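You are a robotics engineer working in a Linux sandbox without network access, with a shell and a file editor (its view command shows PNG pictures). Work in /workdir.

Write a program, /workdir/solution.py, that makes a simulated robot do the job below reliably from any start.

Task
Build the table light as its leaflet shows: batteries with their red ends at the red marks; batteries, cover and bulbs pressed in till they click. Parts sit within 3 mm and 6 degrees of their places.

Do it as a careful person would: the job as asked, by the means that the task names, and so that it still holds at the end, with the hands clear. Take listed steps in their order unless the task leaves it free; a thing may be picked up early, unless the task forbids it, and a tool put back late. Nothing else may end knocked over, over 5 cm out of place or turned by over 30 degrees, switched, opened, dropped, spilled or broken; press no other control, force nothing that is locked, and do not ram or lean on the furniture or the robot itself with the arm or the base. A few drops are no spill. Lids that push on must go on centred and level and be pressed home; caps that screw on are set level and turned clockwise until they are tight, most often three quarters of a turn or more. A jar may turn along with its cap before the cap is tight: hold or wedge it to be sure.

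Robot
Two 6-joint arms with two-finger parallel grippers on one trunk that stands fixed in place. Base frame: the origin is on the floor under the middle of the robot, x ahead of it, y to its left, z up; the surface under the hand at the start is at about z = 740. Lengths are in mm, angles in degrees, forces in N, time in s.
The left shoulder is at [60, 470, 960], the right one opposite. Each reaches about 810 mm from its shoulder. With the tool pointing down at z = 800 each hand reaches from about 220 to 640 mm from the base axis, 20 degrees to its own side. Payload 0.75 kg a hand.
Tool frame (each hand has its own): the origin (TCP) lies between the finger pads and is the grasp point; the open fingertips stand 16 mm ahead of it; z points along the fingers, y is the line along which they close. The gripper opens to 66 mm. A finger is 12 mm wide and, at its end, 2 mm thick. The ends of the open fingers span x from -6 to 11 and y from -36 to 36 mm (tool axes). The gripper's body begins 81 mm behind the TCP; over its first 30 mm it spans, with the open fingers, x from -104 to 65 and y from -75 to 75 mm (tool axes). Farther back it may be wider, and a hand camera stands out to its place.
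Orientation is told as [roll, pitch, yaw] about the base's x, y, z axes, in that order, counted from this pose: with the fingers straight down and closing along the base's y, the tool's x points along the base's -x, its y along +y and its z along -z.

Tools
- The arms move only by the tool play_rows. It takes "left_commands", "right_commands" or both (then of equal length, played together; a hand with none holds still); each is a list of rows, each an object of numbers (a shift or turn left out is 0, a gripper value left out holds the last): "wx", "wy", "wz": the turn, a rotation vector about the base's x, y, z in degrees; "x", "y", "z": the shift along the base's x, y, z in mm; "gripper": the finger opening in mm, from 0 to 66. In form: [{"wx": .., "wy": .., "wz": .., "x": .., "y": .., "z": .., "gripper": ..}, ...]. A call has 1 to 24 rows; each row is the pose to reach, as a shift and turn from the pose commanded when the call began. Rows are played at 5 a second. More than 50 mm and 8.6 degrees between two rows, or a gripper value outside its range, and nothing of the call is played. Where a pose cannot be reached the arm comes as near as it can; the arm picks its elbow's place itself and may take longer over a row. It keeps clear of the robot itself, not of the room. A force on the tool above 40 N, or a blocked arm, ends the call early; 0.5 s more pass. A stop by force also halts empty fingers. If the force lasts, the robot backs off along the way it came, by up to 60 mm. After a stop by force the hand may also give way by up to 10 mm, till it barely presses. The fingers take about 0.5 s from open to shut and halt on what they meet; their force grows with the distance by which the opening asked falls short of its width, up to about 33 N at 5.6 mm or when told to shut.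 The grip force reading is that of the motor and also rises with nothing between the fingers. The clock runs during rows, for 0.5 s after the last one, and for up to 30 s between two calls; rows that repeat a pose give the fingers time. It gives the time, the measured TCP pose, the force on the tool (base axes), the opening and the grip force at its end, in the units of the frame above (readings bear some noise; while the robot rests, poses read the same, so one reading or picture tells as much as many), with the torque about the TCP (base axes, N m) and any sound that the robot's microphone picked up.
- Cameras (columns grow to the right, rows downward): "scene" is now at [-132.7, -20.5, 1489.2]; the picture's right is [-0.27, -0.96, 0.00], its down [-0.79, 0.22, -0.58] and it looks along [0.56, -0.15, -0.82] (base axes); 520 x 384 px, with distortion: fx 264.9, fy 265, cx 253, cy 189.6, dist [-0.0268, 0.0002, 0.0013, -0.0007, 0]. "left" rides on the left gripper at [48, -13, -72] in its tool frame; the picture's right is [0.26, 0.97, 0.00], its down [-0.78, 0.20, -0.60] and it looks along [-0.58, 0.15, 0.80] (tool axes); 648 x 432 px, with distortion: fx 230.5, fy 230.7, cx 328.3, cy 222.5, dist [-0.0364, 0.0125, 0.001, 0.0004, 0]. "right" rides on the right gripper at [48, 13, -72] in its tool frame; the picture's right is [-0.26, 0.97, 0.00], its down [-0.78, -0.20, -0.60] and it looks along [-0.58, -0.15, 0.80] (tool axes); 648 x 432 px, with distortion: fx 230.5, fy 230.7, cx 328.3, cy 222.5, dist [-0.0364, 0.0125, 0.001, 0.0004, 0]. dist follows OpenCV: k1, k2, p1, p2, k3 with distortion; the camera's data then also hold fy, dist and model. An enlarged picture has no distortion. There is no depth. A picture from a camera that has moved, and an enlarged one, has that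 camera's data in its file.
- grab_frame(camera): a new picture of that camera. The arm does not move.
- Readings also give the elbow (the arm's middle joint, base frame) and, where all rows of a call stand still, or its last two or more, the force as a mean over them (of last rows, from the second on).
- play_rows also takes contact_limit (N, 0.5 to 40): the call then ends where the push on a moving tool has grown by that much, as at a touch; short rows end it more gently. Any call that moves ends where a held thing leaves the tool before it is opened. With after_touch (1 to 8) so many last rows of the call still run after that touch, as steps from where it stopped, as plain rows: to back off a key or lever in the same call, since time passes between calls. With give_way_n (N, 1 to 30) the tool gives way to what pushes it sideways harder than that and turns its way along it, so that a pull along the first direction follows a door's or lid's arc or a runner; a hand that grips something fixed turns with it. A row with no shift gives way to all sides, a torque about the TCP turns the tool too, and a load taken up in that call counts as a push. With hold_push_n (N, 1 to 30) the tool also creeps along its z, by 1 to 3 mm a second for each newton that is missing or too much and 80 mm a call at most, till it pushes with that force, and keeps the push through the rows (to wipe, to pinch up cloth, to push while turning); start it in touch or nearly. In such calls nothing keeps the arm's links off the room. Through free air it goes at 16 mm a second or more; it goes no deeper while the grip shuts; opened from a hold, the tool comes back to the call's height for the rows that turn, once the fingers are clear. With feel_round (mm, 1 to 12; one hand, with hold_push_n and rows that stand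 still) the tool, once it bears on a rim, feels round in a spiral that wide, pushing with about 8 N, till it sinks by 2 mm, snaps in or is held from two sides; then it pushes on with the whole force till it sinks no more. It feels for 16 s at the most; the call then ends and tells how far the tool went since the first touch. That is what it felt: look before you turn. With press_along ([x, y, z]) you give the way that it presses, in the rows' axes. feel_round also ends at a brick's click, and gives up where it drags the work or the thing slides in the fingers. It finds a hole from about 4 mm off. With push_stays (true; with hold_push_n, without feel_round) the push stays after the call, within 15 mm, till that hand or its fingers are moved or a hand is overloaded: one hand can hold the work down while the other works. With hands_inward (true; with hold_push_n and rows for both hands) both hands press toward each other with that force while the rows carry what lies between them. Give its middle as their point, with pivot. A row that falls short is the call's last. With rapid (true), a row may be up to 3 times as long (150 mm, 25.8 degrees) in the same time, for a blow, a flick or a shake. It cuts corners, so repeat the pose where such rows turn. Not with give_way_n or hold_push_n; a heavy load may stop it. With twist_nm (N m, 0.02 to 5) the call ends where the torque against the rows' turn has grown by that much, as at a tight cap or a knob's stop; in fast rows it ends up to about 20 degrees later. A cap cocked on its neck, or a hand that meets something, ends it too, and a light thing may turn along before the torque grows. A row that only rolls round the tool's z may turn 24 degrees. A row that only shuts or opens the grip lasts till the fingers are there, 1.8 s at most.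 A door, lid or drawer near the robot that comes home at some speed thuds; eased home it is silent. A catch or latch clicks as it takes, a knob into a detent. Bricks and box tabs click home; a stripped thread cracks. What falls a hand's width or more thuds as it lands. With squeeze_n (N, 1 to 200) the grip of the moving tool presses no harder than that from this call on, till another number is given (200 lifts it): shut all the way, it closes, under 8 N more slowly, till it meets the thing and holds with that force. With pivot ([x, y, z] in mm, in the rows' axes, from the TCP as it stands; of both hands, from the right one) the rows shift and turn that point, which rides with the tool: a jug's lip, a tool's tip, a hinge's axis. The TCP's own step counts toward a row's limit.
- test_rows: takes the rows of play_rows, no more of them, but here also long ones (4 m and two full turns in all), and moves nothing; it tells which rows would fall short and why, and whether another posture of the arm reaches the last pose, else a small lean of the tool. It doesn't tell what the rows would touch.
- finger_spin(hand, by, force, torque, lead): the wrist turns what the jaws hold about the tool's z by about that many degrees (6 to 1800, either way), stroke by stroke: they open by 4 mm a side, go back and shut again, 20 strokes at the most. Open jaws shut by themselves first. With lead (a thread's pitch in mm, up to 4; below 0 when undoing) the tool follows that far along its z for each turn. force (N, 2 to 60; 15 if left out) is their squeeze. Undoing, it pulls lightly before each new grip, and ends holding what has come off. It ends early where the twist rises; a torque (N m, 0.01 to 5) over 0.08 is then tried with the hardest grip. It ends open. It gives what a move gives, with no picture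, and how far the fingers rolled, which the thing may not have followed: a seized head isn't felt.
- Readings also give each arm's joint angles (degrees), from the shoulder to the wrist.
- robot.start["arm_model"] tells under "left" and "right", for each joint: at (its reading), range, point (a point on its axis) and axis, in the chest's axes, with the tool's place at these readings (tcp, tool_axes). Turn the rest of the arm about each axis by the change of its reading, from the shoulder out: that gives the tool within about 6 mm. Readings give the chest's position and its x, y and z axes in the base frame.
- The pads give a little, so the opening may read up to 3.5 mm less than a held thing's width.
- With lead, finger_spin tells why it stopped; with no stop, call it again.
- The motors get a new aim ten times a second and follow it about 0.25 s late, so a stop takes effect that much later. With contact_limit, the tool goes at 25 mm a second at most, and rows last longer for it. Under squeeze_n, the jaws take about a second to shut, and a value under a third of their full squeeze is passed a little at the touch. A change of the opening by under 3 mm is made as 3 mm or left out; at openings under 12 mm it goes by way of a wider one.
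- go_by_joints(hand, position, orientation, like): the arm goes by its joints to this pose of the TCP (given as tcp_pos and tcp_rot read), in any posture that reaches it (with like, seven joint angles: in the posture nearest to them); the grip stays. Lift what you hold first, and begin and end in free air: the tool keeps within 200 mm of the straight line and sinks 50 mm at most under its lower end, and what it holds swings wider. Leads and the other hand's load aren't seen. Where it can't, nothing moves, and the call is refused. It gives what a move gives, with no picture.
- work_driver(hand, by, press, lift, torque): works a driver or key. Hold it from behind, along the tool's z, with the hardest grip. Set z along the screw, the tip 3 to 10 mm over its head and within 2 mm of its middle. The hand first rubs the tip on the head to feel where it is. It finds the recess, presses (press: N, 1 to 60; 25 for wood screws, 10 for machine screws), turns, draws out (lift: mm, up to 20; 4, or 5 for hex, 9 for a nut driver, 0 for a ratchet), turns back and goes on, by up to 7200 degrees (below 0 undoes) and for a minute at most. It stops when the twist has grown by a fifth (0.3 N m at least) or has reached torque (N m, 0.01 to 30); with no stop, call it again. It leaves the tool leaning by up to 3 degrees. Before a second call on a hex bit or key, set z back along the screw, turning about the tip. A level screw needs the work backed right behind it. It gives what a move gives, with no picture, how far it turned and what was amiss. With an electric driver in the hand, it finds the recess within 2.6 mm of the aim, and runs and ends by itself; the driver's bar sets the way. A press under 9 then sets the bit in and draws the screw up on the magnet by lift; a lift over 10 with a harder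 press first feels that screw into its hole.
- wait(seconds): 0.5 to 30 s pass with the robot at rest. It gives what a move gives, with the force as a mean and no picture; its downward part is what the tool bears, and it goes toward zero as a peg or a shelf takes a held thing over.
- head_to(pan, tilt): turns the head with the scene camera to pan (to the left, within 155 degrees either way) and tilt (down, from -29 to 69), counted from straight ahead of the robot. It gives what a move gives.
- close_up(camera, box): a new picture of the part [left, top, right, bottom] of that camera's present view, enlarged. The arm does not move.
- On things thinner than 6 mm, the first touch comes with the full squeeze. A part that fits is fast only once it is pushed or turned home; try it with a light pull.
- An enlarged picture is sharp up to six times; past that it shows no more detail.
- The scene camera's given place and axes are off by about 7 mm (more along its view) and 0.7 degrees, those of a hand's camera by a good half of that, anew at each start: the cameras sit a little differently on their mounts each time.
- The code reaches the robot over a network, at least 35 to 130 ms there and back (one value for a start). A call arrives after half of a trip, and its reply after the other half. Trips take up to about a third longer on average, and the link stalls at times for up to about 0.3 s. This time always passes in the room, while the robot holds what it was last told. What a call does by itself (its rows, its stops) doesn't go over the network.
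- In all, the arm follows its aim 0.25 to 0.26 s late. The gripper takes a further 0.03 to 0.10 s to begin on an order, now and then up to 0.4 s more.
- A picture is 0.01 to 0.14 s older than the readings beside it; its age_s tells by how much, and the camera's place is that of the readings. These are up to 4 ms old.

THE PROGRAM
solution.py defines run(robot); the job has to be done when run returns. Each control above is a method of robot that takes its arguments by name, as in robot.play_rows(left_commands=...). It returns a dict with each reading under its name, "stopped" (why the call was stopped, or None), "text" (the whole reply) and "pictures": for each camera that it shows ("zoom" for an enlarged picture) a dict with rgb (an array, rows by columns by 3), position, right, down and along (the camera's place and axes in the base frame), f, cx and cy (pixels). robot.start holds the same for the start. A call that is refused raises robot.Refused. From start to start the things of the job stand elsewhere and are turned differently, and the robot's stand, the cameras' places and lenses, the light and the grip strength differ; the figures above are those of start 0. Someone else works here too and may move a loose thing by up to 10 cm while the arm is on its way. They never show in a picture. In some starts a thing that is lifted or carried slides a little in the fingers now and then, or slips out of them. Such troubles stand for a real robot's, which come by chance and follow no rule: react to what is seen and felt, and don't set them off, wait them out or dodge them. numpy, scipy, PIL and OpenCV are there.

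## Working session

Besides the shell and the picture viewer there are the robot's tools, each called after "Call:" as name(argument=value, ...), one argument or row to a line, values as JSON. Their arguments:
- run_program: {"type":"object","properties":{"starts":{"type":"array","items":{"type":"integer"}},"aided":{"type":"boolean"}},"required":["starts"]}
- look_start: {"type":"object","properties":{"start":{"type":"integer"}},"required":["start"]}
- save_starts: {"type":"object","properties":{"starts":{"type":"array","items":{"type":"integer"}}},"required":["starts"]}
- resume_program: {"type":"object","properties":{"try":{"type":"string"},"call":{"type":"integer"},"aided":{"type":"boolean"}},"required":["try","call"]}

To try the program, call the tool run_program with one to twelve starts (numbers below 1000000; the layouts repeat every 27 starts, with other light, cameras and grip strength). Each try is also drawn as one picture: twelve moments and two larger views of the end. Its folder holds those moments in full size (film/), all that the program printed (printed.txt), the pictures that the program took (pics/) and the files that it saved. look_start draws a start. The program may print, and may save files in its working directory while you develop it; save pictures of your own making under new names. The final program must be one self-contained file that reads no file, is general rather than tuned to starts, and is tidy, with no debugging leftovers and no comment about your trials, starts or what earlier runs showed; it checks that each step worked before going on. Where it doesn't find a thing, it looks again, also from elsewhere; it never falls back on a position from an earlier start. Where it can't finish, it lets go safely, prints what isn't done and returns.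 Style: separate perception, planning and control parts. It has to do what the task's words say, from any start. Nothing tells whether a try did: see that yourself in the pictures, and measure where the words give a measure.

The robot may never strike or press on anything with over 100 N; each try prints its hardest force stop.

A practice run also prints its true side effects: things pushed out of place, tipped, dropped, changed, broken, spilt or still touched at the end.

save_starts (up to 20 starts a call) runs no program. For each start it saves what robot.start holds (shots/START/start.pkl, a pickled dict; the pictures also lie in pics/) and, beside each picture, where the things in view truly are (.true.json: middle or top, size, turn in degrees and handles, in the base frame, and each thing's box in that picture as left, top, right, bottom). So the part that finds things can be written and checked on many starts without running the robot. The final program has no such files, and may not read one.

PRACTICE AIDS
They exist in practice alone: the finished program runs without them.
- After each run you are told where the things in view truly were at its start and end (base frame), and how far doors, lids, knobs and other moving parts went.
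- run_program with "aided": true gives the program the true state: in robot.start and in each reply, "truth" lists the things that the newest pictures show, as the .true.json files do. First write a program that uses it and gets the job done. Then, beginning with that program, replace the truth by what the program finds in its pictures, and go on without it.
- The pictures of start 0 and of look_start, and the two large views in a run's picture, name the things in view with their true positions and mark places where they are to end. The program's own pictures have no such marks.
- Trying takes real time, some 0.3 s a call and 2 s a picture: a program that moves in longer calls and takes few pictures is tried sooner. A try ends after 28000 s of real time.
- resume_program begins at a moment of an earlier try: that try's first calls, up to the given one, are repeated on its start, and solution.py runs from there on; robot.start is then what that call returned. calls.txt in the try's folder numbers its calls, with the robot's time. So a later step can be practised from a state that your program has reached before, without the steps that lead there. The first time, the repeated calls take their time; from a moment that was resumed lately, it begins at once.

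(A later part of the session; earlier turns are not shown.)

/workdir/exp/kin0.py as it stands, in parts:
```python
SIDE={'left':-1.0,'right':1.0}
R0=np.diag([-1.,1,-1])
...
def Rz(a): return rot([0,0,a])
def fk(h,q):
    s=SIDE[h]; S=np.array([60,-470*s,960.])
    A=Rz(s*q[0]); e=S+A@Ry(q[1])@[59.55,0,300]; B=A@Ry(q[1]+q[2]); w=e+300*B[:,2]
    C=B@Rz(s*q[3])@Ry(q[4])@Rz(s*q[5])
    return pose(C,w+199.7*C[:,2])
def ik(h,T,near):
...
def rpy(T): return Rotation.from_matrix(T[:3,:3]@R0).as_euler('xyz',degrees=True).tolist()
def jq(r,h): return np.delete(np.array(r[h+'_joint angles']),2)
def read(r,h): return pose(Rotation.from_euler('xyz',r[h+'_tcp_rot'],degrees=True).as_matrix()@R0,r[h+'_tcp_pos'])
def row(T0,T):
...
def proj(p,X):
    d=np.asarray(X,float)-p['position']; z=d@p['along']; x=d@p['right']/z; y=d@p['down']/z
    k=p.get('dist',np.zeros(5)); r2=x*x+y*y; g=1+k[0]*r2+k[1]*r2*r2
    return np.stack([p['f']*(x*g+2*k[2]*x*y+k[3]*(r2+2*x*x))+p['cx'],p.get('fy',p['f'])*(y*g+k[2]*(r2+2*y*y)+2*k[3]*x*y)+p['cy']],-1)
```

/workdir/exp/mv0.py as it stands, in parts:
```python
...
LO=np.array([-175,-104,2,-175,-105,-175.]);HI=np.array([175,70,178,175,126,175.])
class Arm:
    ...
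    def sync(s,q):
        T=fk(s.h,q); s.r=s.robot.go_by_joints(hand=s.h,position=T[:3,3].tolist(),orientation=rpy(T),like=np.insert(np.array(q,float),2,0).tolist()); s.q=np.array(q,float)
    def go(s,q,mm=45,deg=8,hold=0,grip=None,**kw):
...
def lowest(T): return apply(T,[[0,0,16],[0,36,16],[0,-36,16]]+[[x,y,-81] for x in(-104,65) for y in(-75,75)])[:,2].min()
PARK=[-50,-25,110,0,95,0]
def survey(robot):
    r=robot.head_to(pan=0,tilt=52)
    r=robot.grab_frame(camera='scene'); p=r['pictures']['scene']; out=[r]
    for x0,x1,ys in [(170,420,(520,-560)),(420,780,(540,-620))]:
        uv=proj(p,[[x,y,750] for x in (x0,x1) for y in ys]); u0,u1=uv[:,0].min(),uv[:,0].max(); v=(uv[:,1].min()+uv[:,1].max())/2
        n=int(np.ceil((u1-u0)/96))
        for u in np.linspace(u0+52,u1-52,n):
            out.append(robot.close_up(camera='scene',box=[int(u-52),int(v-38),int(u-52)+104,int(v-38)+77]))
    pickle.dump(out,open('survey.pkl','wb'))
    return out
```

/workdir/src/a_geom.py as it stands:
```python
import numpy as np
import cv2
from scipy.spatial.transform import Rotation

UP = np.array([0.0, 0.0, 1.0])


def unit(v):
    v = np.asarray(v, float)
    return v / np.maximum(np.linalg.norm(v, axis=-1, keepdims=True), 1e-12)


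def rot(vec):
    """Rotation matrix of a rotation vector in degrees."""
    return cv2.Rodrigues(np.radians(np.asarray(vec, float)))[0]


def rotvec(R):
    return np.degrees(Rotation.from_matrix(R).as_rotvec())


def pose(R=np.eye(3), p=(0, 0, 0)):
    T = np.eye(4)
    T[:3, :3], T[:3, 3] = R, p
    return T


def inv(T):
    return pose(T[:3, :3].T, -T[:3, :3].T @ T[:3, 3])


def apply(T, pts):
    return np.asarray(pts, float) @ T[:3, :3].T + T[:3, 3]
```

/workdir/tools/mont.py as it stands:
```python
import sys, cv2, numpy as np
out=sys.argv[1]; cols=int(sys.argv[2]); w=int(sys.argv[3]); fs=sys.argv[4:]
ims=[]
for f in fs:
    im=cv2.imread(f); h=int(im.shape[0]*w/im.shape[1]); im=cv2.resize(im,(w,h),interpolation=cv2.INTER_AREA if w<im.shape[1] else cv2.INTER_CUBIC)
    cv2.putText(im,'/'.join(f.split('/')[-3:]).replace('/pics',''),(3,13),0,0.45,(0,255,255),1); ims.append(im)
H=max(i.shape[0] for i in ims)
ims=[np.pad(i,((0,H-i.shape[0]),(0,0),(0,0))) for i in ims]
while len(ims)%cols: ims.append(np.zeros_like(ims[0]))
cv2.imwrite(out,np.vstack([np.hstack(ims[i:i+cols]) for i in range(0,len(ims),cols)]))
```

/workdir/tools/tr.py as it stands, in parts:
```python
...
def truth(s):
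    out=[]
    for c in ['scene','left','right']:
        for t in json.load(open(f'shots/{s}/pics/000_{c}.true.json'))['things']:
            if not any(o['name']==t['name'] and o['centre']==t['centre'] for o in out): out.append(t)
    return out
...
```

View /workdir/v/a.png

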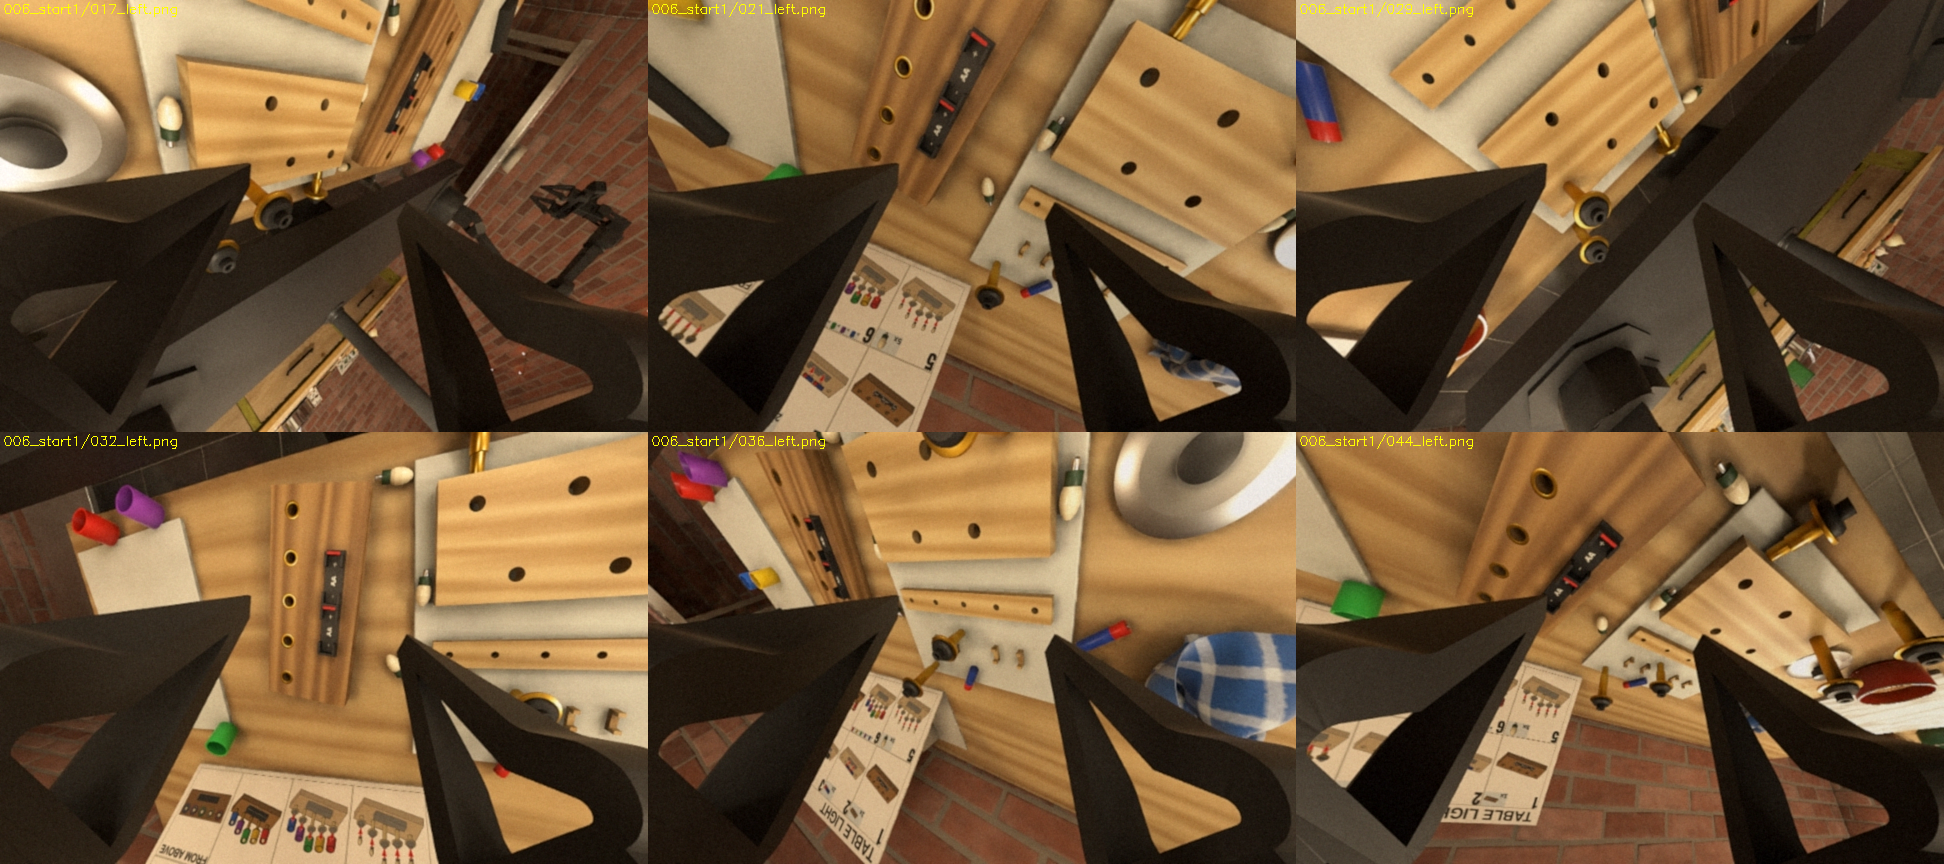

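```bash
cd /workdir; cat > exp/dog.py <<'E'

_run=run
def run(robot):
    import signal,threading,os,sys
    def boom(*a): raise TimeoutError('watchdog')
    try: signal.signal(signal.SIGALRM,boom); signal.alarm(LIMIT)
    except Exception as e: print('no alarm',e)
    def die(): print('watchdog kill'); sys.stdout.flush(); os._exit(3)
    t=threading.Timer(LIMIT+30,die); t.daemon=True; t.start()
    try: _run(robot)
    finally: t.cancel(); signal.alarm(0)
E
cat > tools/mock0.py <<'E'
"""kinematic dry run of solution.py: no physics, blank pictures"""
import sys,pickle,time,os,numpy as np
sys.path.insert(0,'/workdir/tools'); import tr
K={}; exec(open('/workdir/src/a_geom.py').read()+open('/workdir/exp/kin0.py').read(),K)
class Mock:
    class Refused(Exception): pass
    def __init__(s,st):
        s.start=pickle.load(open(f'/workdir/shots/{st}/start.pkl','rb')); os.chdir('/workdir'); s.truth=tr.truth(st); s.start['truth']=s.truth; s.t=0; s.n=0
        s.T={h:K['read'](s.start,h) for h in('left','right')}; s.q={h:K['jq'](s.start,h) for h in s.T}; s.w={h:66. for h in s.T}
    def rep(s,**k):
        s.n+=1; r=dict(s.start,time=s.t,pictures={},truth=s.truth)
        for h,T in s.T.items():
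            with np.errstate(invalid='ignore'): q=K['ik'](h,T,s.q[h])
            if np.isfinite(q).all(): s.q[h]=q
            else: print('mock: unreachable',h,T[:3,3])
            r[h+'_tcp_pos']=T[:3,3].tolist(); r[h+'_tcp_rot']=K['rpy'](T); r[h+'_joint angles']=np.insert(s.q[h],2,0).tolist(); r[h+'_width']=s.w[h]; r[h+'_mean force']=[0,0,0]
        r.update(k); return r
    def go_by_joints(s,hand,position,orientation,like=None):
        s.T[hand]=K['read']({'a_tcp_pos':position,'a_tcp_rot':orientation},'a'); s.t+=3
        if like: s.q[hand]=np.delete(like,2)
        return s.rep()
    def play_rows(s,left_commands=None,right_commands=None,rapid=False,**k):
        for h,rows in(('left',left_commands),('right',right_commands)):
            if not rows: continue
            assert 1<=len(rows)<=24; T0=s.T[h]; P=T0; m=3 if rapid else 1
            for x in rows:
                T=K['pose'](K['rot']([x.get(a,0) for a in('wx','wy','wz')])@T0[:3,:3],T0[:3,3]+[x.get(a,0) for a in 'xyz'])
                assert np.linalg.norm(T[:3,3]-P[:3,3])<=50*m and np.linalg.norm(K['rotvec'](T[:3,:3]@P[:3,:3].T))<=8.6*m; P=T
                if 'gripper' in x: assert 0<=x['gripper']<=66; s.w[h]=x['gripper']
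                with np.errstate(invalid='ignore'): q=K['ik'](h,T,s.q[h])
                if np.isfinite(q).all(): s.q[h]=q
            s.T[h]=P; n=len(rows)
        s.t+=.2*n+.6; return s.rep()
    def head_to(s,pan,tilt): return s.rep()
    def wait(s,seconds): s.t+=seconds; return s.rep()
    def pic(s,c):
        p=dict(s.start['pictures'][c])
        if c!='scene':
            T=s.T[c]; g=1 if c=='right' else -1
            p.update(position=K['apply'](T,[48,13*g,-72]),right=T[:3,:3]@[-.26*g,.97,0],down=T[:3,:3]@[-.78,-.2*g,-.6],along=T[:3,:3]@[-.58,-.15*g,.8])
        return p
    def grab_frame(s,camera): return s.rep(pictures={camera:s.pic(camera)})
    def close_up(s,camera,box): return s.rep(pictures={'zoom':s.pic(camera)})
for st in sys.argv[1:]:
    m=Mock(int(st)); G={}; exec(open('/workdir/solution.py').read(),G); os.makedirs('/tmp/mock',exist_ok=True); os.chdir('/tmp/mock'); t=time.time(); G['run'](m); print('mock',st,'calls',m.n,'sim',round(m.t),'cpu',round(time.time()-t,1))
E
cat > exp/cal.py <<'E'
LIMIT=900
def run(robot):
    log=[];rng=np.random.default_rng(int(abs(robot.start['left_tcp_pos'][0])*10))
    A={h:Arm(robot,h,log) for h in SIDE}
    for h in SIDE: A[h].sync(PARK)
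    out=survey(robot)
    b=np.array([t for t in out[0]['truth'] if 'base' in t['name']][0]['centre'])
    HOME=[20,-5,85,0,95,0]
    try:
      for h in SIDE:
        a=A[h]; cam=np.array([48,13*SIDE[h],-72.])
        a.go(HOME)
        for i in range(33):
            tgt=b+[0,0,10] if (h=='right' or i%2) else b+[0,235,0]
            for tries in range(400):
                az=rng.uniform(0,360); t=rng.uniform(0,75)
                R=rot(t*np.array([np.cos(np.radians(az)),np.sin(np.radians(az)),0]))@Rz(rng.uniform(-180,180))@R0
                d=rng.uniform(170,300); l=unit([-0.15,0,1]+rng.normal(0,.12,3))
                T=pose(R,tgt-R@(cam+d*l))
                with np.errstate(invalid='ignore'): q=ik(h,T,a.q)
                if not np.all((q>LO+8)&(q<HI-8)) or q[2]<25 or abs(q[4])<15 or T[0,3]<230: continue
                Ts=[fk(h,a.q+(q-a.q)*k/10) for k in range(11)]
                if min(lowest(x) for x in Ts)>872 and max(x[0,3] for x in Ts)<540 and min(x[0,3] for x in Ts)>200 and np.abs(q-a.q).max()<170: break
            else:
                print('no pose'); continue
            a.go(q,mm=100,deg=18,rapid=True,hold=1) if i%3==0 else a.go(q)
            r=robot.grab_frame(camera=h); p=r['pictures'][h]; u,v=proj(p,tgt)
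            u=np.clip(u,162,648-162);v=np.clip(v,108,432-108)
            z=robot.close_up(camera=h,box=[int(u-162),int(v-108),int(u-162)+324,int(v-108)+216])
            log.append(dict(kind='pic',h=h,q=a.q.copy(),r=a.r,full=p,zoom=z['pictures']['zoom'],tgt=tgt))
            if i%3==1:
                q=a.q.copy()
                for k in range(3):
                    a.go(q+rng.normal(0,[0.6,0.8,0.8,1,1,1]))
                a.go(q)
        a.go(HOME); a.go(PARK)
    finally: pickle.dump(log,open('log.pkl','wb'))
E
cat src/a_geom.py exp/kin0.py exp/mv0.py exp/cal.py exp/dog.py > solution.py; timeout 200 python3 tools/mock0.py 1 6 9 | sort | uniq -c
```

```text
      1 mock 1 calls 307 sim 291 cpu 0.7
      1 mock 6 calls 311 sim 287 cpu 0.7
      1 mock 9 calls 306 sim 261 cpu 0.6
```

Call:
run_program(
  starts=[1,6,9],
  aided=true,
)

```text
start 1: the program ran to its end; ended at 296 s after 307 calls; force stops 0; side effects: none; picture: runs/007_start1/film.png
truly, at the start (base frame, mm): table light base middle [369.0, -32.0, 761.0], turned 170.0 degrees; short stem middle [234.0, 139.0, 758.0], turned 85.0 degrees; red shade middle [228.0, -379.0, 764.0], turned 170.0 degrees; medium stem middle [553.0, 124.0, 788.0], turned 159.0 degrees; yellow shade middle [402.0, -321.0, 768.0], turned -98.0 degrees; tall stem middle [290.0, 282.0, 799.0], turned 90.0 degrees; green shade middle [577.0, -215.0, 765.0], turned 61.0 degrees; medium stem middle [223.0, 316.0, 780.0], turned 175.0 degrees; purple shade middle [219.0, -277.0, 764.0], turned 59.0 degrees; short stem middle [481.0, 192.0, 778.0], turned 17.0 degrees; blue shade middle [406.0, -395.0, 768.0], turned -90.0 degrees; push-in bulb middle [336.0, 327.0, 755.0], turned 92.0 degrees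; push-in bulb middle [454.0, 65.0, 747.0], turned -68.0 degrees; push-in bulb middle [246.0, 65.0, 747.0], turned 174.0 degrees; push-in bulb middle [361.0, 94.0, 755.0], turned -122.0 degrees; push-in bulb middle [496.0, 355.0, 747.0], turned 17.0 degrees
truly, at the end (base frame, mm): table light base middle [369.0, -32.0, 761.0], turned 170.0 degrees; short stem middle [234.0, 139.0, 758.0], turned 85.0 degrees; red shade middle [228.0, -379.0, 764.0], turned 170.0 degrees; medium stem middle [553.0, 124.0, 788.0], turned 159.0 degrees; yellow shade middle [402.0, -321.0, 768.0], turned -98.0 degrees; tall stem middle [290.0, 282.0, 799.0], turned 90.0 degrees; green shade middle [577.0, -215.0, 765.0], turned 61.0 degrees; medium stem middle [223.0, 316.0, 780.0], turned 175.0 degrees; purple shade middle [219.0, -277.0, 764.0], turned 59.0 degrees; short stem middle [481.0, 192.0, 778.0], turned 17.0 degrees; blue shade middle [406.0, -395.0, 768.0], turned -90.0 degrees; push-in bulb middle [454.0, 65.0, 747.0], turned -68.0 degrees; push-in bulb middle [246.0, 65.0, 747.0], turned 174.0 degrees; push-in bulb middle [361.0, 94.0, 755.0], turned -122.0 degrees; push-in bulb middle [496.0, 355.0, 747.0], turned 17.0 degrees; battery middle [561.0, 194.0, 755.0], turned -25.0 degrees

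start 6: the program ran to its end; ended at 289 s after 311 calls; force stops 0; side effects: none; picture: runs/007_start6/film.png
truly, at the start (base frame, mm): table light base middle [357.0, 32.0, 761.0], turned -162.0 degrees; short stem middle [290.0, 310.0, 779.0], turned 90.0 degrees; red shade middle [429.0, -297.0, 768.0], turned -139.0 degrees; medium stem middle [615.0, 358.0, 754.0], turned -52.0 degrees; yellow shade middle [524.0, -295.0, 768.0], turned 31.0 degrees; tall stem middle [222.0, 289.0, 790.0], turned -69.0 degrees; green shade middle [247.0, -321.0, 768.0], turned -127.0 degrees; medium stem middle [388.0, 335.0, 788.0], turned 120.0 degrees; purple shade middle [442.0, -151.0, 768.0], turned 77.0 degrees; short stem middle [445.0, 197.0, 778.0], turned -106.0 degrees; blue shade middle [502.0, -175.0, 768.0], turned -100.0 degrees; push-in bulb middle [522.0, 214.0, 755.0], turned 77.0 degrees; push-in bulb middle [493.0, 310.0, 755.0], turned 90.0 degrees; push-in bulb middle [242.0, 177.0, 751.0], turned -109.0 degrees; push-in bulb middle [536.0, 317.0, 755.0], turned 179.0 degrees; push-in bulb middle [596.0, 214.0, 747.0], turned -16.0 degrees
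truly, at the end (base frame, mm): table light base middle [357.0, 32.0, 761.0], turned -162.0 degrees; short stem middle [290.0, 310.0, 779.0], turned 90.0 degrees; red shade middle [429.0, -297.0, 768.0], turned -139.0 degrees; medium stem middle [615.0, 358.0, 754.0], turned -52.0 degrees; yellow shade middle [524.0, -295.0, 768.0], turned 31.0 degrees; tall stem middle [222.0, 289.0, 790.0], turned -69.0 degrees; green shade middle [247.0, -321.0, 768.0], turned -127.0 degrees; medium stem middle [388.0, 335.0, 788.0], turned 120.0 degrees; purple shade middle [442.0, -151.0, 768.0], turned 77.0 degrees; short stem middle [445.0, 197.0, 778.0], turned -106.0 degrees; blue shade middle [502.0, -175.0, 768.0], turned -100.0 degrees; push-in bulb middle [522.0, 214.0, 755.0], turned 77.0 degrees; push-in bulb middle [493.0, 310.0, 755.0], turned 90.0 degrees; push-in bulb middle [242.0, 177.0, 751.0], turned -109.0 degrees; push-in bulb middle [536.0, 317.0, 755.0], turned 179.0 degrees; push-in bulb middle [596.0, 214.0, 747.0], turned -16.0 degrees

start 9: the program ran to its end; ended at 282 s after 306 calls; force stops 0; side effects: none; picture: runs/007_start9/film.png
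truly, at the start (base frame, mm): table light base middle [372.0, -23.0, 761.0], turned -141.0 degrees; short stem middle [241.0, 259.0, 778.0], turned -58.0 degrees; red shade middle [351.0, -395.0, 768.0], turned -34.0 degrees; medium stem middle [225.0, 361.0, 780.0], turned -26.0 degrees; yellow shade middle [228.0, -427.0, 764.0], turned 82.0 degrees; tall stem middle [400.0, 295.0, 798.0], turned -71.0 degrees; green shade middle [450.0, -276.0, 768.0], turned -172.0 degrees; medium stem middle [484.0, 219.0, 788.0], turned -3.0 degrees; purple shade middle [553.0, -182.0, 768.0], turned 65.0 degrees; short stem middle [227.0, 156.0, 770.0], turned 84.0 degrees; blue shade middle [441.0, -390.0, 768.0], turned 80.0 degrees; push-in bulb middle [456.0, 426.0, 747.0], turned -54.0 degrees; push-in bulb middle [344.0, 145.0, 755.0], turned 47.0 degrees; push-in bulb middle [504.0, 157.0, 755.0], turned 139.0 degrees; push-in bulb middle [480.0, 406.0, 747.0], turned -53.0 degrees; push-in bulb middle [582.0, 112.0, 747.0], turned 124.0 degrees
truly, at the end (base frame, mm): table light base middle [372.0, -23.0, 761.0], turned -141.0 degrees; short stem middle [241.0, 259.0, 778.0], turned -58.0 degrees; red shade middle [351.0, -395.0, 768.0], turned -34.0 degrees; medium stem middle [225.0, 361.0, 780.0], turned -26.0 degrees; yellow shade middle [228.0, -427.0, 764.0], turned 82.0 degrees; tall stem middle [400.0, 295.0, 798.0], turned -71.0 degrees; green shade middle [450.0, -276.0, 768.0], turned -172.0 degrees; medium stem middle [484.0, 219.0, 788.0], turned -3.0 degrees; purple shade middle [553.0, -182.0, 768.0], turned 65.0 degrees; short stem middle [227.0, 156.0, 770.0], turned 84.0 degrees; blue shade middle [441.0, -390.0, 768.0], turned 80.0 degrees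; push-in bulb middle [456.0, 426.0, 747.0], turned -54.0 degrees; push-in bulb middle [344.0, 145.0, 755.0], turned 47.0 degrees; push-in bulb middle [504.0, 157.0, 755.0], turned 139.0 degrees; push-in bulb middle [480.0, 406.0, 747.0], turned -53.0 degrees; push-in bulb middle [582.0, 112.0, 747.0], turned 124.0 degrees
```

```bash
cd /workdir; ls runs; cat runs/007*/printed.txt | cut -c1-200 | head -20
```

```text
003_start0
004_start0
005_start0
005_start1
005_start2
005_start3
006_start1
006_start6
006_start9
007_start1
007_start6
007_start9
```

```bash
cd /workdir
cat > tools/k.py <<'E'
exec(open('/workdir/src/a_geom.py').read()+open('/workdir/exp/kin0.py').read())
import pickle
np.set_printoptions(precision=2,suppress=True,linewidth=170)
def jac(h,q):
    T=fk(h,q);J=np.zeros((6,6))
    for j in range(6):
        d=np.zeros(6);d[j]=.01;U=fk(h,q+d);J[:3,j]=(U[:3,3]-T[:3,3])/np.radians(.01);J[3:,j]=np.radians(rotvec(U[:3,:3]@T[:3,:3].T))/np.radians(.01)
    return J
E
cat > /tmp/a.py <<'E'
exec(open('/workdir/tools/k.py').read())
import matplotlib
E
python3 /tmp/a.py 2>&1 | tail -1; cat > /tmp/a.py <<'E'
exec(open('/workdir/tools/k.py').read())
img=np.full((6*200,1500,3),255,np.uint8)
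for si,s in enumerate([1,6,9]):
  log=pickle.load(open(f'runs/007_start{s}/log.pkl','rb'))
  for h in SIDE:
    M=[l for l in log if l['kind']=='move' and l['h']==h]
    E=np.array([l['q']-jq(l['r'],h) for l in M]); D=np.array([l['q']-l['q0'] for l in M])
    fe=np.array([np.r_[read(l['r'],h)[:3,3]-fk(h,jq(l['r'],h))[:3,3],rotvec(read(l['r'],h)[:3,:3]@fk(h,jq(l['r'],h))[:3,:3].T)] for l in M])
    tau=np.array([jac(h,jq(l['r'],h)).T@np.r_[np.array(l['r'][h+'_ft_force'])/1000,l['r'][h+'_wrist_torque']] for l in M])
    print(s,h,'fk',fe.mean(0),fe.std(0))
    print('   pos',[ '%.2f/%.2f'%(np.median(E[D[:,j]>3,j]),E[D[:,j]>3,j].std()) for j in range(6)]); print('   neg',['%.2f/%.2f'%(np.median(E[D[:,j]<-3,j]),E[D[:,j]<-3,j].std()) for j in range(6)])
    print('   tau/e',['%.2f(%.2f)'%(np.polyfit(E[:,j],tau[:,j],1)[0],np.corrcoef(E[:,j],tau[:,j])[0,1]) for j in range(6)])
    if si==0:
      for j in range(6):
        c=(255,0,0) if h=='left' else (0,0,255)
        for l,e,d,t in zip(M,E,D,tau):
            y=int(j*200+100-e[j]*70); r=np.hypot(*(fk(h,l['q'])[:2,3]-[60,-470*SIDE[h]]))
            cv2.circle(img,(int(250+np.arcsinh(d[j])*40),y),2,c,-1); cv2.circle(img,(int(750+t[j]*(50 if j<3 else 400)),y),2,c,-1); cv2.circle(img,(int(900+r*.8),y),2,c,-1)
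        cv2.line(img,(0,j*200+100),(1500,j*200+100),(0,0,0)); cv2.line(img,(0,j*200+30),(1500,j*200+30),(200,200,200));cv2.line(img,(0,j*200+170),(1500,j*200+170),(200,200,200))
cv2.imwrite('v/a.png',cv2.resize(img,None,fx=.8,fy=.8,interpolation=cv2.INTER_AREA))
E
python3 /tmp/a.py
```

```text
ModuleNotFoundError: No module named 'matplotlib'
1 left fk [ 0.1   0.05 -0.02 -0.02  0.01  0.04] [0.28 0.25 0.41 0.06 0.06 0.05]
   pos ['0.18/6.89', '-7.83/21.47', '0.13/35.77', '0.20/83.25', '0.85/66.98', '0.74/79.94']
   neg ['-2.74/25.74', '-13.49/26.77', '12.28/28.43', '-0.23/66.54', '-0.15/56.42', '-0.34/104.45']
   tau/e ['0.01(0.14)', '0.02(0.24)', '-0.01(-0.22)', '-0.00(-0.09)', '-0.00(-0.10)', '0.00(0.17)']
1 right fk [-0.02  0.04 -0.05  0.02  0.02 -0.04] [0.28 0.24 0.34 0.05 0.06 0.05]
   pos ['0.13/0.20', '-0.31/0.37', '-0.08/0.24', '0.36/0.21', '0.28/0.29', '0.49/0.36']
   neg ['-0.18/0.13', '-1.74/0.41', '-1.07/0.73', '-0.16/0.21', '-0.03/0.43', '-0.47/0.24']
   tau/e ['-0.11(-0.07)', '-0.18(-0.19)', '-1.26(-0.59)', '-0.13(-0.31)', '0.20(0.07)', '-0.11(-0.76)']
6 left fk [-0.05 -0.02 -0.08 -0.02  0.02  0.03] [0.22 0.24 0.31 0.05 0.06 0.06]
   pos ['0.09/0.23', '-0.27/0.29', '0.02/0.20', '0.30/0.21', '0.09/0.32', '0.44/0.32']
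   neg ['-0.41/0.34', '-1.35/0.34', '-1.03/0.53', '-0.18/0.23', '-0.18/0.27', '-0.61/0.28']
   tau/e ['-0.33(-0.34)', '-0.27(-0.31)', '-1.83(-0.76)', '-0.11(-0.20)', '-0.01(-0.00)', '-0.09(-0.72)']
6 right fk [ 0.03  0.05 -0.01  0.01 -0.01 -0.04] [0.25 0.24 0.31 0.06 0.06 0.06]
   pos ['0.20/0.18', '-0.41/0.21', '-0.01/0.25', '0.25/0.19', '0.04/0.34', '0.38/0.25']
   neg ['-0.28/0.22', '-1.77/0.42', '-1.29/0.45', '-0.17/0.21', '-0.19/0.22', '-0.39/0.34']
   tau/e ['-0.18(-0.12)', '0.18(0.16)', '-2.10(-0.72)', '-0.08(-0.17)', '0.18(0.04)', '-0.09(-0.67)']
9 left fk [ 0.02 -0.03 -0.06 -0.02  0.01  0.04] [0.28 0.19 0.28 0.06 0.07 0.05]
   pos ['0.03/0.19', '-0.31/0.18', '0.11/0.22', '0.34/0.26', '0.27/0.28', '0.48/0.24']
   neg ['-0.24/0.20', '-1.34/0.39', '-1.53/0.43', '-0.19/0.38', '-0.30/0.25', '-0.30/0.14']
   tau/e ['-0.50(-0.27)', '0.06(0.04)', '-1.99(-0.86)', '-0.09(-0.18)', '1.24(0.33)', '-0.10(-0.63)']
9 right fk [ 0.05 -0.05 -0.07  0.   -0.02 -0.05] [0.26 0.26 0.34 0.06 0.05 0.05]
   pos ['0.19/0.19', '-0.25/0.23', '-0.07/0.17', '0.29/0.28', '0.29/0.21', '0.56/0.23']
   neg ['-0.07/0.09', '-1.80/0.40', '-1.29/0.38', '-0.25/0.25', '-0.23/0.19', '-0.34/0.19']
   tau/e ['-0.13(-0.06)', '0.19(0.18)', '-2.28(-0.83)', '-0.09(-0.20)', '1.38(0.33)', '-0.09(-0.63)']
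```

View /workdir/v/a.png

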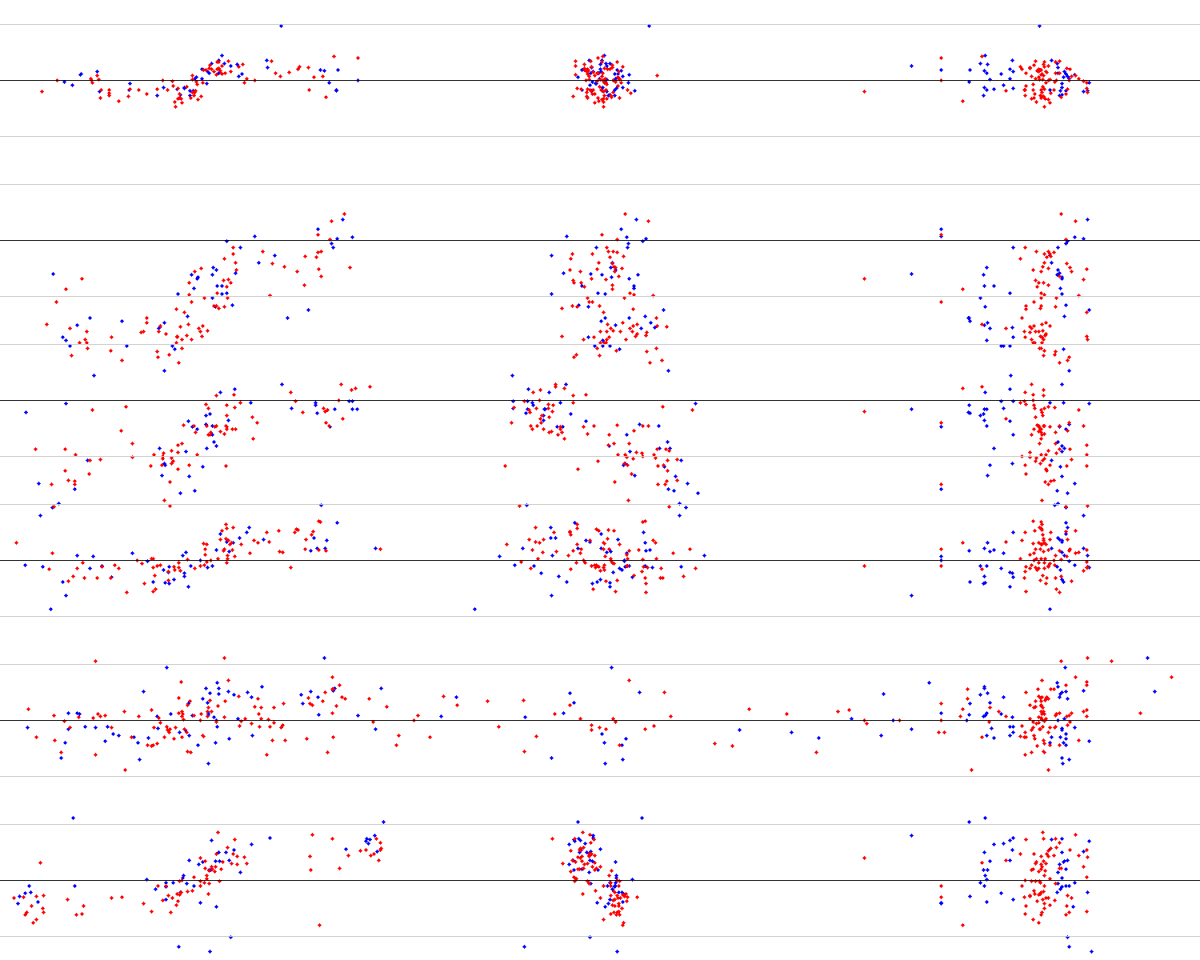

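```bash
cd /workdir; cat > /tmp/a.py <<'E'
exec(open('/workdir/tools/k.py').read())
np.set_printoptions(precision=1)
keys=set()
for s in (1,6,9):
  log=pickle.load(open(f'runs/007_start{s}/log.pkl','rb'))
  for l in log:
    for line in l['r']['text'].split('\n'):
        k=line.split(':')[0]
        if k not in keys and not k.startswith(('left_','right_')): print(s,line[:300])
        keys.add(k)
log=pickle.load(open(f'runs/007_start1/log.pkl','rb'))
M=[l for l in log if l['kind']=='move' and l['h']=='left']
n=0
for i,l in enumerate(M):
    e=l['q']-jq(l['r'],'left')
    if np.abs(e).max()>3 and n<5: n+=1; print(i,l['n'],l['q0'],l['q'],jq(l['r'],'left'),fk('left',l['q'])[:3,3],l['r']['left_tcp_pos'])
log=pickle.load(open(f'runs/007_start6/log.pkl','rb'))
M=[l for l in log if l['kind']=='move' and l['h']=='right']
np.set_printoptions(precision=2)
for l in M[:24]: print(l['n'],l['q']-l['q0'],l['q']-jq(l['r'],'right'),np.array(l['r']['right_ft_force']),l['q'][1:3].round())
E
python3 /tmp/a.py
```

```text
1 time: 10.3
1 left joints allow a turn about the tool's z of: [170.0, -170.0]
1 chest position: [-0.2, -0.2, 960.1]
1 chest axes: [[1.0, 0.0, 0.0], [0.0, 1.0, 0.0], [0.0, 0.0, 1.0]]
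1 head pan, tilt: [0.0, 52.0]
1 left hand out of reach, approached as far as the arm can: row 4 (row 4: the arm can't take that pose from this posture; short by 32.0 mm and 10.0 degrees)
1 right joints allow a turn about the tool's z of: [170.0, -170.0]
43 7 [ 78.   25.3  97.  -51.5  46.6 118.8] [  22.1   -2.2  113.5 -155.3  -53.6  131. ] [ 52.8  14.4 104.8 -88.1   1.4 114.3] [391.4 263.1 974.4] [407.6, 20.2, 992.3]
44 12 [  22.1   -2.2  113.5 -155.3  -53.6  131. ] [  23.9   43.8   67.7 -122.3  -81.    49.1] [ 39.8  69.4  28.  -92.5 -65.2 104.2] [467.6 106.8 915.3] [467.8, -105.2, 953.3]
45 1 [  23.9   43.8   67.7 -122.3  -81.    49.1] [  23.    42.5   66.5 -122.5  -81.8   50.1] [ 38.8  70.5  21.4 -94.5 -66.  107.9] [476.  112.7 933.2] [478.6, -99.7, 976.6]
46 1 [  23.    42.5   66.5 -122.5  -81.8   50.1] [  24.1   44.1   68.  -122.5  -81.6   48.8] [ 39.4  70.9  24.6 -93.3 -66.4 106. ] [463.5 107.  912.1] [469.5, -102.8, 955.3]
47 1 [  24.1   44.1   68.  -122.5  -81.6   48.8] [  24.6   42.1   67.6 -122.8  -79.2   47.9] [ 39.4  70.8  25.3 -93.5 -65.6 104.7] [470.5 100.4 929.1] [471.6, -103.5, 950.7]
10 [ 70.  20. -25.   0.   0.   0.] [ 0.2 -0.1 -1.4  0.   0.  -0.2] [-4.6 -0.8 -4.3] [-5. 85.]
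5 [ 34.57  46.07 -44.79  -3.54   3.25 111.96] [-0.23 -0.73  0.01 -0.14 -0.85  0.36] [-6.9 -9.8 -3.2] [41. 40.]
3 [  9.27 -12.72  35.36   1.86 -35.35  20.38] [-0.25 -1.75 -0.23  0.32 -0.3  -0.06] [2.5 7.9 0.5] [28. 76.]
1 [ 0.68 -1.35  1.   -1.87 -1.24  0.  ] [ 0.12 -1.9  -0.03 -0.04 -0.44 -0.26] [ 3.7  7.1 -0.2] [27. 77.]
1 [-1.4   1.53  0.31  2.24  2.79 -1.44] [-0.57 -0.47 -0.02  0.2   0.14 -0.6 ] [0.4 0.8 2. ] [29. 77.]
1 [ 1.15  0.26 -1.18 -0.37 -2.33  1.81] [ 0.48 -0.51 -1.   -0.37 -0.28  0.31] [-3.  -7.2 -0.4] [29. 76.]
1 [-0.43 -0.44 -0.13 -0.    0.78 -0.37] [-0.05 -0.95 -1.03 -0.38  0.5  -0.06] [-1.5 -0.9 -0.2] [28. 76.]
20 [  5.92 -17.62  44.01 -76.37 -41.41 -64.36] [ 0.17 -1.77 -0.02  0.05 -0.31 -0.92] [ 2.2  5.  -3.2] [ 11. 120.]
5 [-14.97  14.69 -44.39  89.8   39.03 -86.13] [-0.3  -0.18 -1.71  0.25  0.32 -0.05] [-5.5 -6.1 -1.1] [25. 75.]
4 [ -0.59   4.21 -10.23  -2.87  10.75  25.95] [-0.29 -0.37 -1.43 -0.22  0.07  0.59] [-5.1 -6.3 -1.2] [30. 65.]
1 [ 0.26  0.84 -0.5   0.38  0.19 -1.35] [-0.03 -0.63 -0.73  0.16 -0.34 -0.56] [-4.1 -6.1 -1.9] [30. 64.]
1 [-0.29 -0.67  0.95 -1.52  1.47  0.49] [-0.32 -1.3   0.11 -0.06 -0.06  0.24] [3.  4.5 0.6] [30. 65.]
1 [-0.93 -1.27 -1.17  1.96  0.44  0.25] [-0.34 -1.97 -1.15  0.5  -0.13  0.29] [ 1.5  0.8 -2.3] [29. 64.]
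1 [ 0.96  1.1   0.72 -0.82 -2.1   0.61] [ 0.51 -0.87 -0.43 -0.12 -0.23  0.39] [2.1 2.1 0.9] [30. 65.]
6 [ 11.78  10.47 -12.33 -12.5   12.61  52.77] [ 0.19 -0.7  -0.86 -0.42 -0.02  0.66] [-4.1 -8.7 -1.1] [40. 53.]
13 [  15.01  -30.14   61.79  -60.32  -47.26 -144.32] [ 0.2  -1.54 -0.07  0.06 -0.28 -0.86] [ 1.   4.6 -1.4] [ 10. 114.]
18 [ -27.52    8.28  -29.5  -101.36  -97.18  -35.5 ] [-0.01 -0.15 -1.36 -0.6  -0.06  0.03] [-4.  -5.1 -1. ] [18. 85.]
1 [-0.81 -0.64  0.22  0.46  0.52  1.08] [-0.42 -0.79 -0.85  0.06  0.25  0.31] [-1.2 -1.2 -0.8] [18. 85.]
1 [ 1.38 -0.29 -0.33 -0.67 -0.15 -3.2 ] [ 0.25 -1.08 -1.08  0.19  0.2  -0.38] [-0.8 -1.4 -2.4] [17. 85.]
1 [-1.15  1.18  0.49  1.03  0.11  1.31] [-0.5  -0.2  -0.59  0.43  0.21  0.32] [-1.  -2.2  0.1] [19. 85.]
1 [ 0.59 -0.26 -0.38 -0.83 -0.47  0.81] [ 0.19 -0.45 -0.86 -0.3   0.44  0.43] [-2.5 -3.9 -1.8] [18. 85.]
25 [ 14.68  -9.63  26.3  134.58  90.94  48.99] [ 0.27 -1.78  0.33  0.38 -0.02  0.32] [ 2.1  5.4 -0.8] [  9. 111.]
7 [  7.47   8.73 -16.29  -3.18  19.2  121.19] [ 0.34 -0.55 -0.85 -0.2  -0.12  0.41] [-0.4 -4.7 -0.7] [17. 95.]
25 [-33.66  35.34 -66.55  61.18  53.72 112.53] [-0.22 -0.51 -1.11  0.49  0.09  0.65] [-8.5 -8.1 -1.5] [53. 28.]
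```

```bash
cd /workdir
cat > exp/tour.py <<'E'
LIMIT=600
def look(a,tgt,d,rng,view=None,zmin=862):
    h=a.h; cam=np.array([48,13*SIDE[h],-72.]); best=None
    for i in range(3000):
        az=rng.uniform(0,360); t=rng.uniform(0,80)
        R=rot(t*np.array([np.cos(np.radians(az)),np.sin(np.radians(az)),0]))@Rz(rng.uniform(-180,180))@R0
        l=unit([-0.05,-0.1*SIDE[h],1]); T=pose(R,tgt-R@(cam+d*l))
        with np.errstate(invalid='ignore'): q=ik(h,T,a.q)
        if not np.all((q>LO+8)&(q<HI-8)) or q[2]<22 or q[4]<15 or T[0,3]<230 or lowest(T)<zmin: continue
        c=np.abs(q-a.q).sum()/2000+(0 if view is None else np.linalg.norm(R@l-unit(view)))
        if best is None or c<best[0]: best=c,q
    return None if best is None else best[1]
def run(robot):
    log=[];rng=np.random.default_rng(0)
    A={h:Arm(robot,h,log) for h in SIDE}
    for h in SIDE: A[h].sync(PARK)
    HOME=[20,-5,85,0,95,0]
    def shot(a,tgt,name,zoom):
        r=robot.grab_frame(camera=a.h); p=r['pictures'][a.h]; u,v=proj(p,tgt); w,hh=648/zoom,432/zoom
        u=np.clip(u,w/2,648-w/2);v=np.clip(v,hh/2,432-hh/2)
        z=robot.close_up(camera=a.h,box=[int(u-w/2),int(v-hh/2),int(u+w/2),int(v+hh/2)])
        log.append(dict(kind='pic',name=name,h=a.h,q=a.q.copy(),r=a.r,full=p,zoom=z['pictures']['zoom'],tgt=tgt))
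    try:
      plan={'left':[('stem',[420,152,758],190,[0,0,-1],2.4,830),('bulb',[586,227,755],200,[0,0,-1],4,850),('batt',[575,290,755],200,[0,0,-1],3,850),('bat2',[657,220,755],210,[0,0,-1],3,850),('top',[409,215,825],150,[0,0,-1],3,862),('side',[409,215,815],190,[.5,-.5,-.4],3,862),
             ('hold',[558,38,775],200,[0,0,-1],2,840),('hold2',[558,38,775],200,[0,-.7,-.7],2,840),('hold3',[558,38,775],210,[.7,0,-.7],2,840)],
            'right':[('hole',[462,-18,768],150,[0,0,-1],4,820),('hole2',[462,-18,768],150,[.4,.5,-.7],4,820),('hold4',[558,38,775],200,[0,.7,-.7],2,820),('shade',[394,-142,768],160,[0,0,-1],2.5,820),('cover',[630,-250,760],200,[.5,.3,-.7],2,820)]}
      for h in SIDE:
        a=A[h]; a.go(HOME)
        for name,tgt,d,view,zoom,zmin in plan[h]:
            q=look(a,np.array(tgt,float),d,rng,view,zmin)
            if q is None: print('none',name); continue
            T=fk(h,q); T[2,3]+=60
            with np.errstate(invalid='ignore'): qu=ik(h,T,q)
            if not np.isfinite(qu).all(): qu=q-[0,6,0,0,0,0]
            a.go(qu); a.go(q); shot(a,tgt,name,zoom); a.go(qu)
        a.go(HOME); a.go(PARK)
      a=A['left']; r=robot.head_to(pan=25,tilt=45); C=np.array([-120,-50,1500.]); P=np.array([330,200,1080.]); v=unit(P-C); side=unit(np.cross(v,UP))
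      for name,R,g in [('x',np.c_[-v,np.cross(side,-v),side],66),('xc',np.c_[-v,np.cross(side,-v),side],12),('y',np.c_[np.cross(v,side),v,side],66)]:
        T=pose(R,P); q=ik('left',T,np.array([50,0,100,0,-40,0])); print(q)
        a.sync(q); a.go(q,grip=g,hold=4)
        r=robot.grab_frame(camera='scene'); p=r['pictures']['scene']
        for zoom,off in((5,-35),(1.8,-110)):
            u,w=proj(p,apply(T,[0,0,off])); z=robot.close_up(camera='scene',box=[int(u-260/zoom),int(w-192/zoom),int(u+260/zoom),int(w+192/zoom)])
            log.append(dict(kind='grip',name=name+str(zoom),r=a.r,zoom=z['pictures']['zoom']))
      for h in SIDE:
        for g in (66,50,39,26,14,0):
            a=A[h]; a.go(a.q,grip=g,hold=4); log.append(dict(kind='fing',name=h+str(g),r=a.r,zoom=robot.grab_frame(camera=h)['pictures'][h]))
    finally: pickle.dump(log,open('log.pkl','wb'))
E
cat src/a_geom.py exp/kin0.py exp/mv0.py exp/tour.py exp/dog.py > solution.py; timeout 200 python3 tools/mock0.py 3
```

```text
[ 28.87974643 -18.73270775 146.37834902 -45.72644299 -47.85523481
 163.74765256]
[ 28.87974643 -18.73270775 146.37834902 -45.72644299 -47.85523481
 163.74765256]
[ 28.87974643 -18.73270775 146.37834902 -45.72644299 -47.85523481
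  73.74765256]
mock 3 calls 119 sim 131 cpu 3.4
```

Call:
run_program(
  starts=[3],
)

```text
start 3: the program ran to its end; ended at 141 s after 119 calls; force stops 0; side effects: none; picture: runs/008_start3/film.png
truly, at the start (base frame, mm): table light base middle [558.0, 10.0, 761.0], turned -179.0 degrees; short stem middle [572.0, 350.0, 778.0], turned 93.0 degrees; red shade middle [398.0, -278.0, 768.0], turned -132.0 degrees; medium stem middle [328.0, 445.0, 780.0], turned 69.0 degrees; yellow shade middle [651.0, -137.0, 768.0], turned 14.0 degrees; tall stem middle [325.0, 321.0, 790.0], turned 150.0 degrees; green shade middle [465.0, -274.0, 768.0], turned -100.0 degrees; medium stem middle [409.0, 215.0, 789.0], turned 92.0 degrees; purple shade middle [526.0, -115.0, 768.0], turned 21.0 degrees; short stem middle [420.0, 152.0, 758.0], turned -14.0 degrees; blue shade middle [394.0, -142.0, 768.0], turned -32.0 degrees; push-in bulb middle [676.0, 391.0, 755.0], turned -49.0 degrees; push-in bulb middle [586.0, 227.0, 755.0], turned -77.0 degrees; push-in bulb middle [558.0, 414.0, 755.0], turned -124.0 degrees; push-in bulb middle [649.0, 336.0, 755.0], turned 153.0 degrees; push-in bulb middle [512.0, 218.0, 755.0], turned 127.0 degrees
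truly, at the end (base frame, mm): table light base middle [558.0, 10.0, 761.0], turned -179.0 degrees; short stem middle [572.0, 350.0, 778.0], turned 93.0 degrees; red shade middle [398.0, -278.0, 768.0], turned -132.0 degrees; medium stem middle [328.0, 445.0, 780.0], turned 69.0 degrees; yellow shade middle [651.0, -137.0, 768.0], turned 14.0 degrees; tall stem middle [325.0, 321.0, 790.0], turned 150.0 degrees; green shade middle [465.0, -274.0, 768.0], turned -100.0 degrees; medium stem middle [409.0, 215.0, 789.0], turned 92.0 degrees; purple shade middle [526.0, -115.0, 768.0], turned 21.0 degrees; short stem middle [420.0, 152.0, 758.0], turned -14.0 degrees; blue shade middle [394.0, -142.0, 768.0], turned -32.0 degrees; push-in bulb middle [586.0, 227.0, 755.0], turned -77.0 degrees; push-in bulb middle [512.0, 218.0, 755.0], turned 127.0 degrees; battery middle [603.0, 287.0, 755.0], turned -27.0 degrees; battery middle [667.0, 232.0, 755.0], turned 122.0 degrees; battery cover middle [641.0, -230.0, 759.0], turned 30.0 degrees
[ 28.87974643 -18.73270775 146.37834902 -45.72644299 -47.85523481
 163.74765256]
[ 28.87974643 -18.73270775 146.37834902 -45.72644299 -47.85523481
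 163.74765256]
[ 28.87974643 -18.73270775 146.37834902 -45.72644299 -47.85523481
  73.74765256]
```

```bash
cd /workdir; cat > /tmp/a.py <<'E'
exec(open('/workdir/tools/k.py').read())
log=pickle.load(open('runs/008_start3/log.pkl','rb'))
import os; os.makedirs('v/t',exist_ok=True)
for l in log:
    if 'zoom' in l: cv2.imwrite(f"v/t/{l['name']}.png",l['zoom']['rgb'][...,::-1])
E
python3 /tmp/a.py; ls v/t; cd v/t; python3 ../../tools/mont.py ../a.png 3 648 stem.png bulb.png batt.png top.png side.png hold.png hold2.png hold3.png hold4.png hole.png hole2.png shade.png
```

```text
bat2.png
batt.png
bulb.png
cover.png
hold.png
hold2.png
hold3.png
hold4.png
hole.png
hole2.png
left0.png
left14.png
left26.png
left39.png
left50.png
left66.png
right0.png
right14.png
right26.png
right39.png
right50.png
right66.png
shade.png
side.png
stem.png
top.png
x1.8.png
x5.png
xc1.8.png
xc5.png
y1.8.png
y5.png
```

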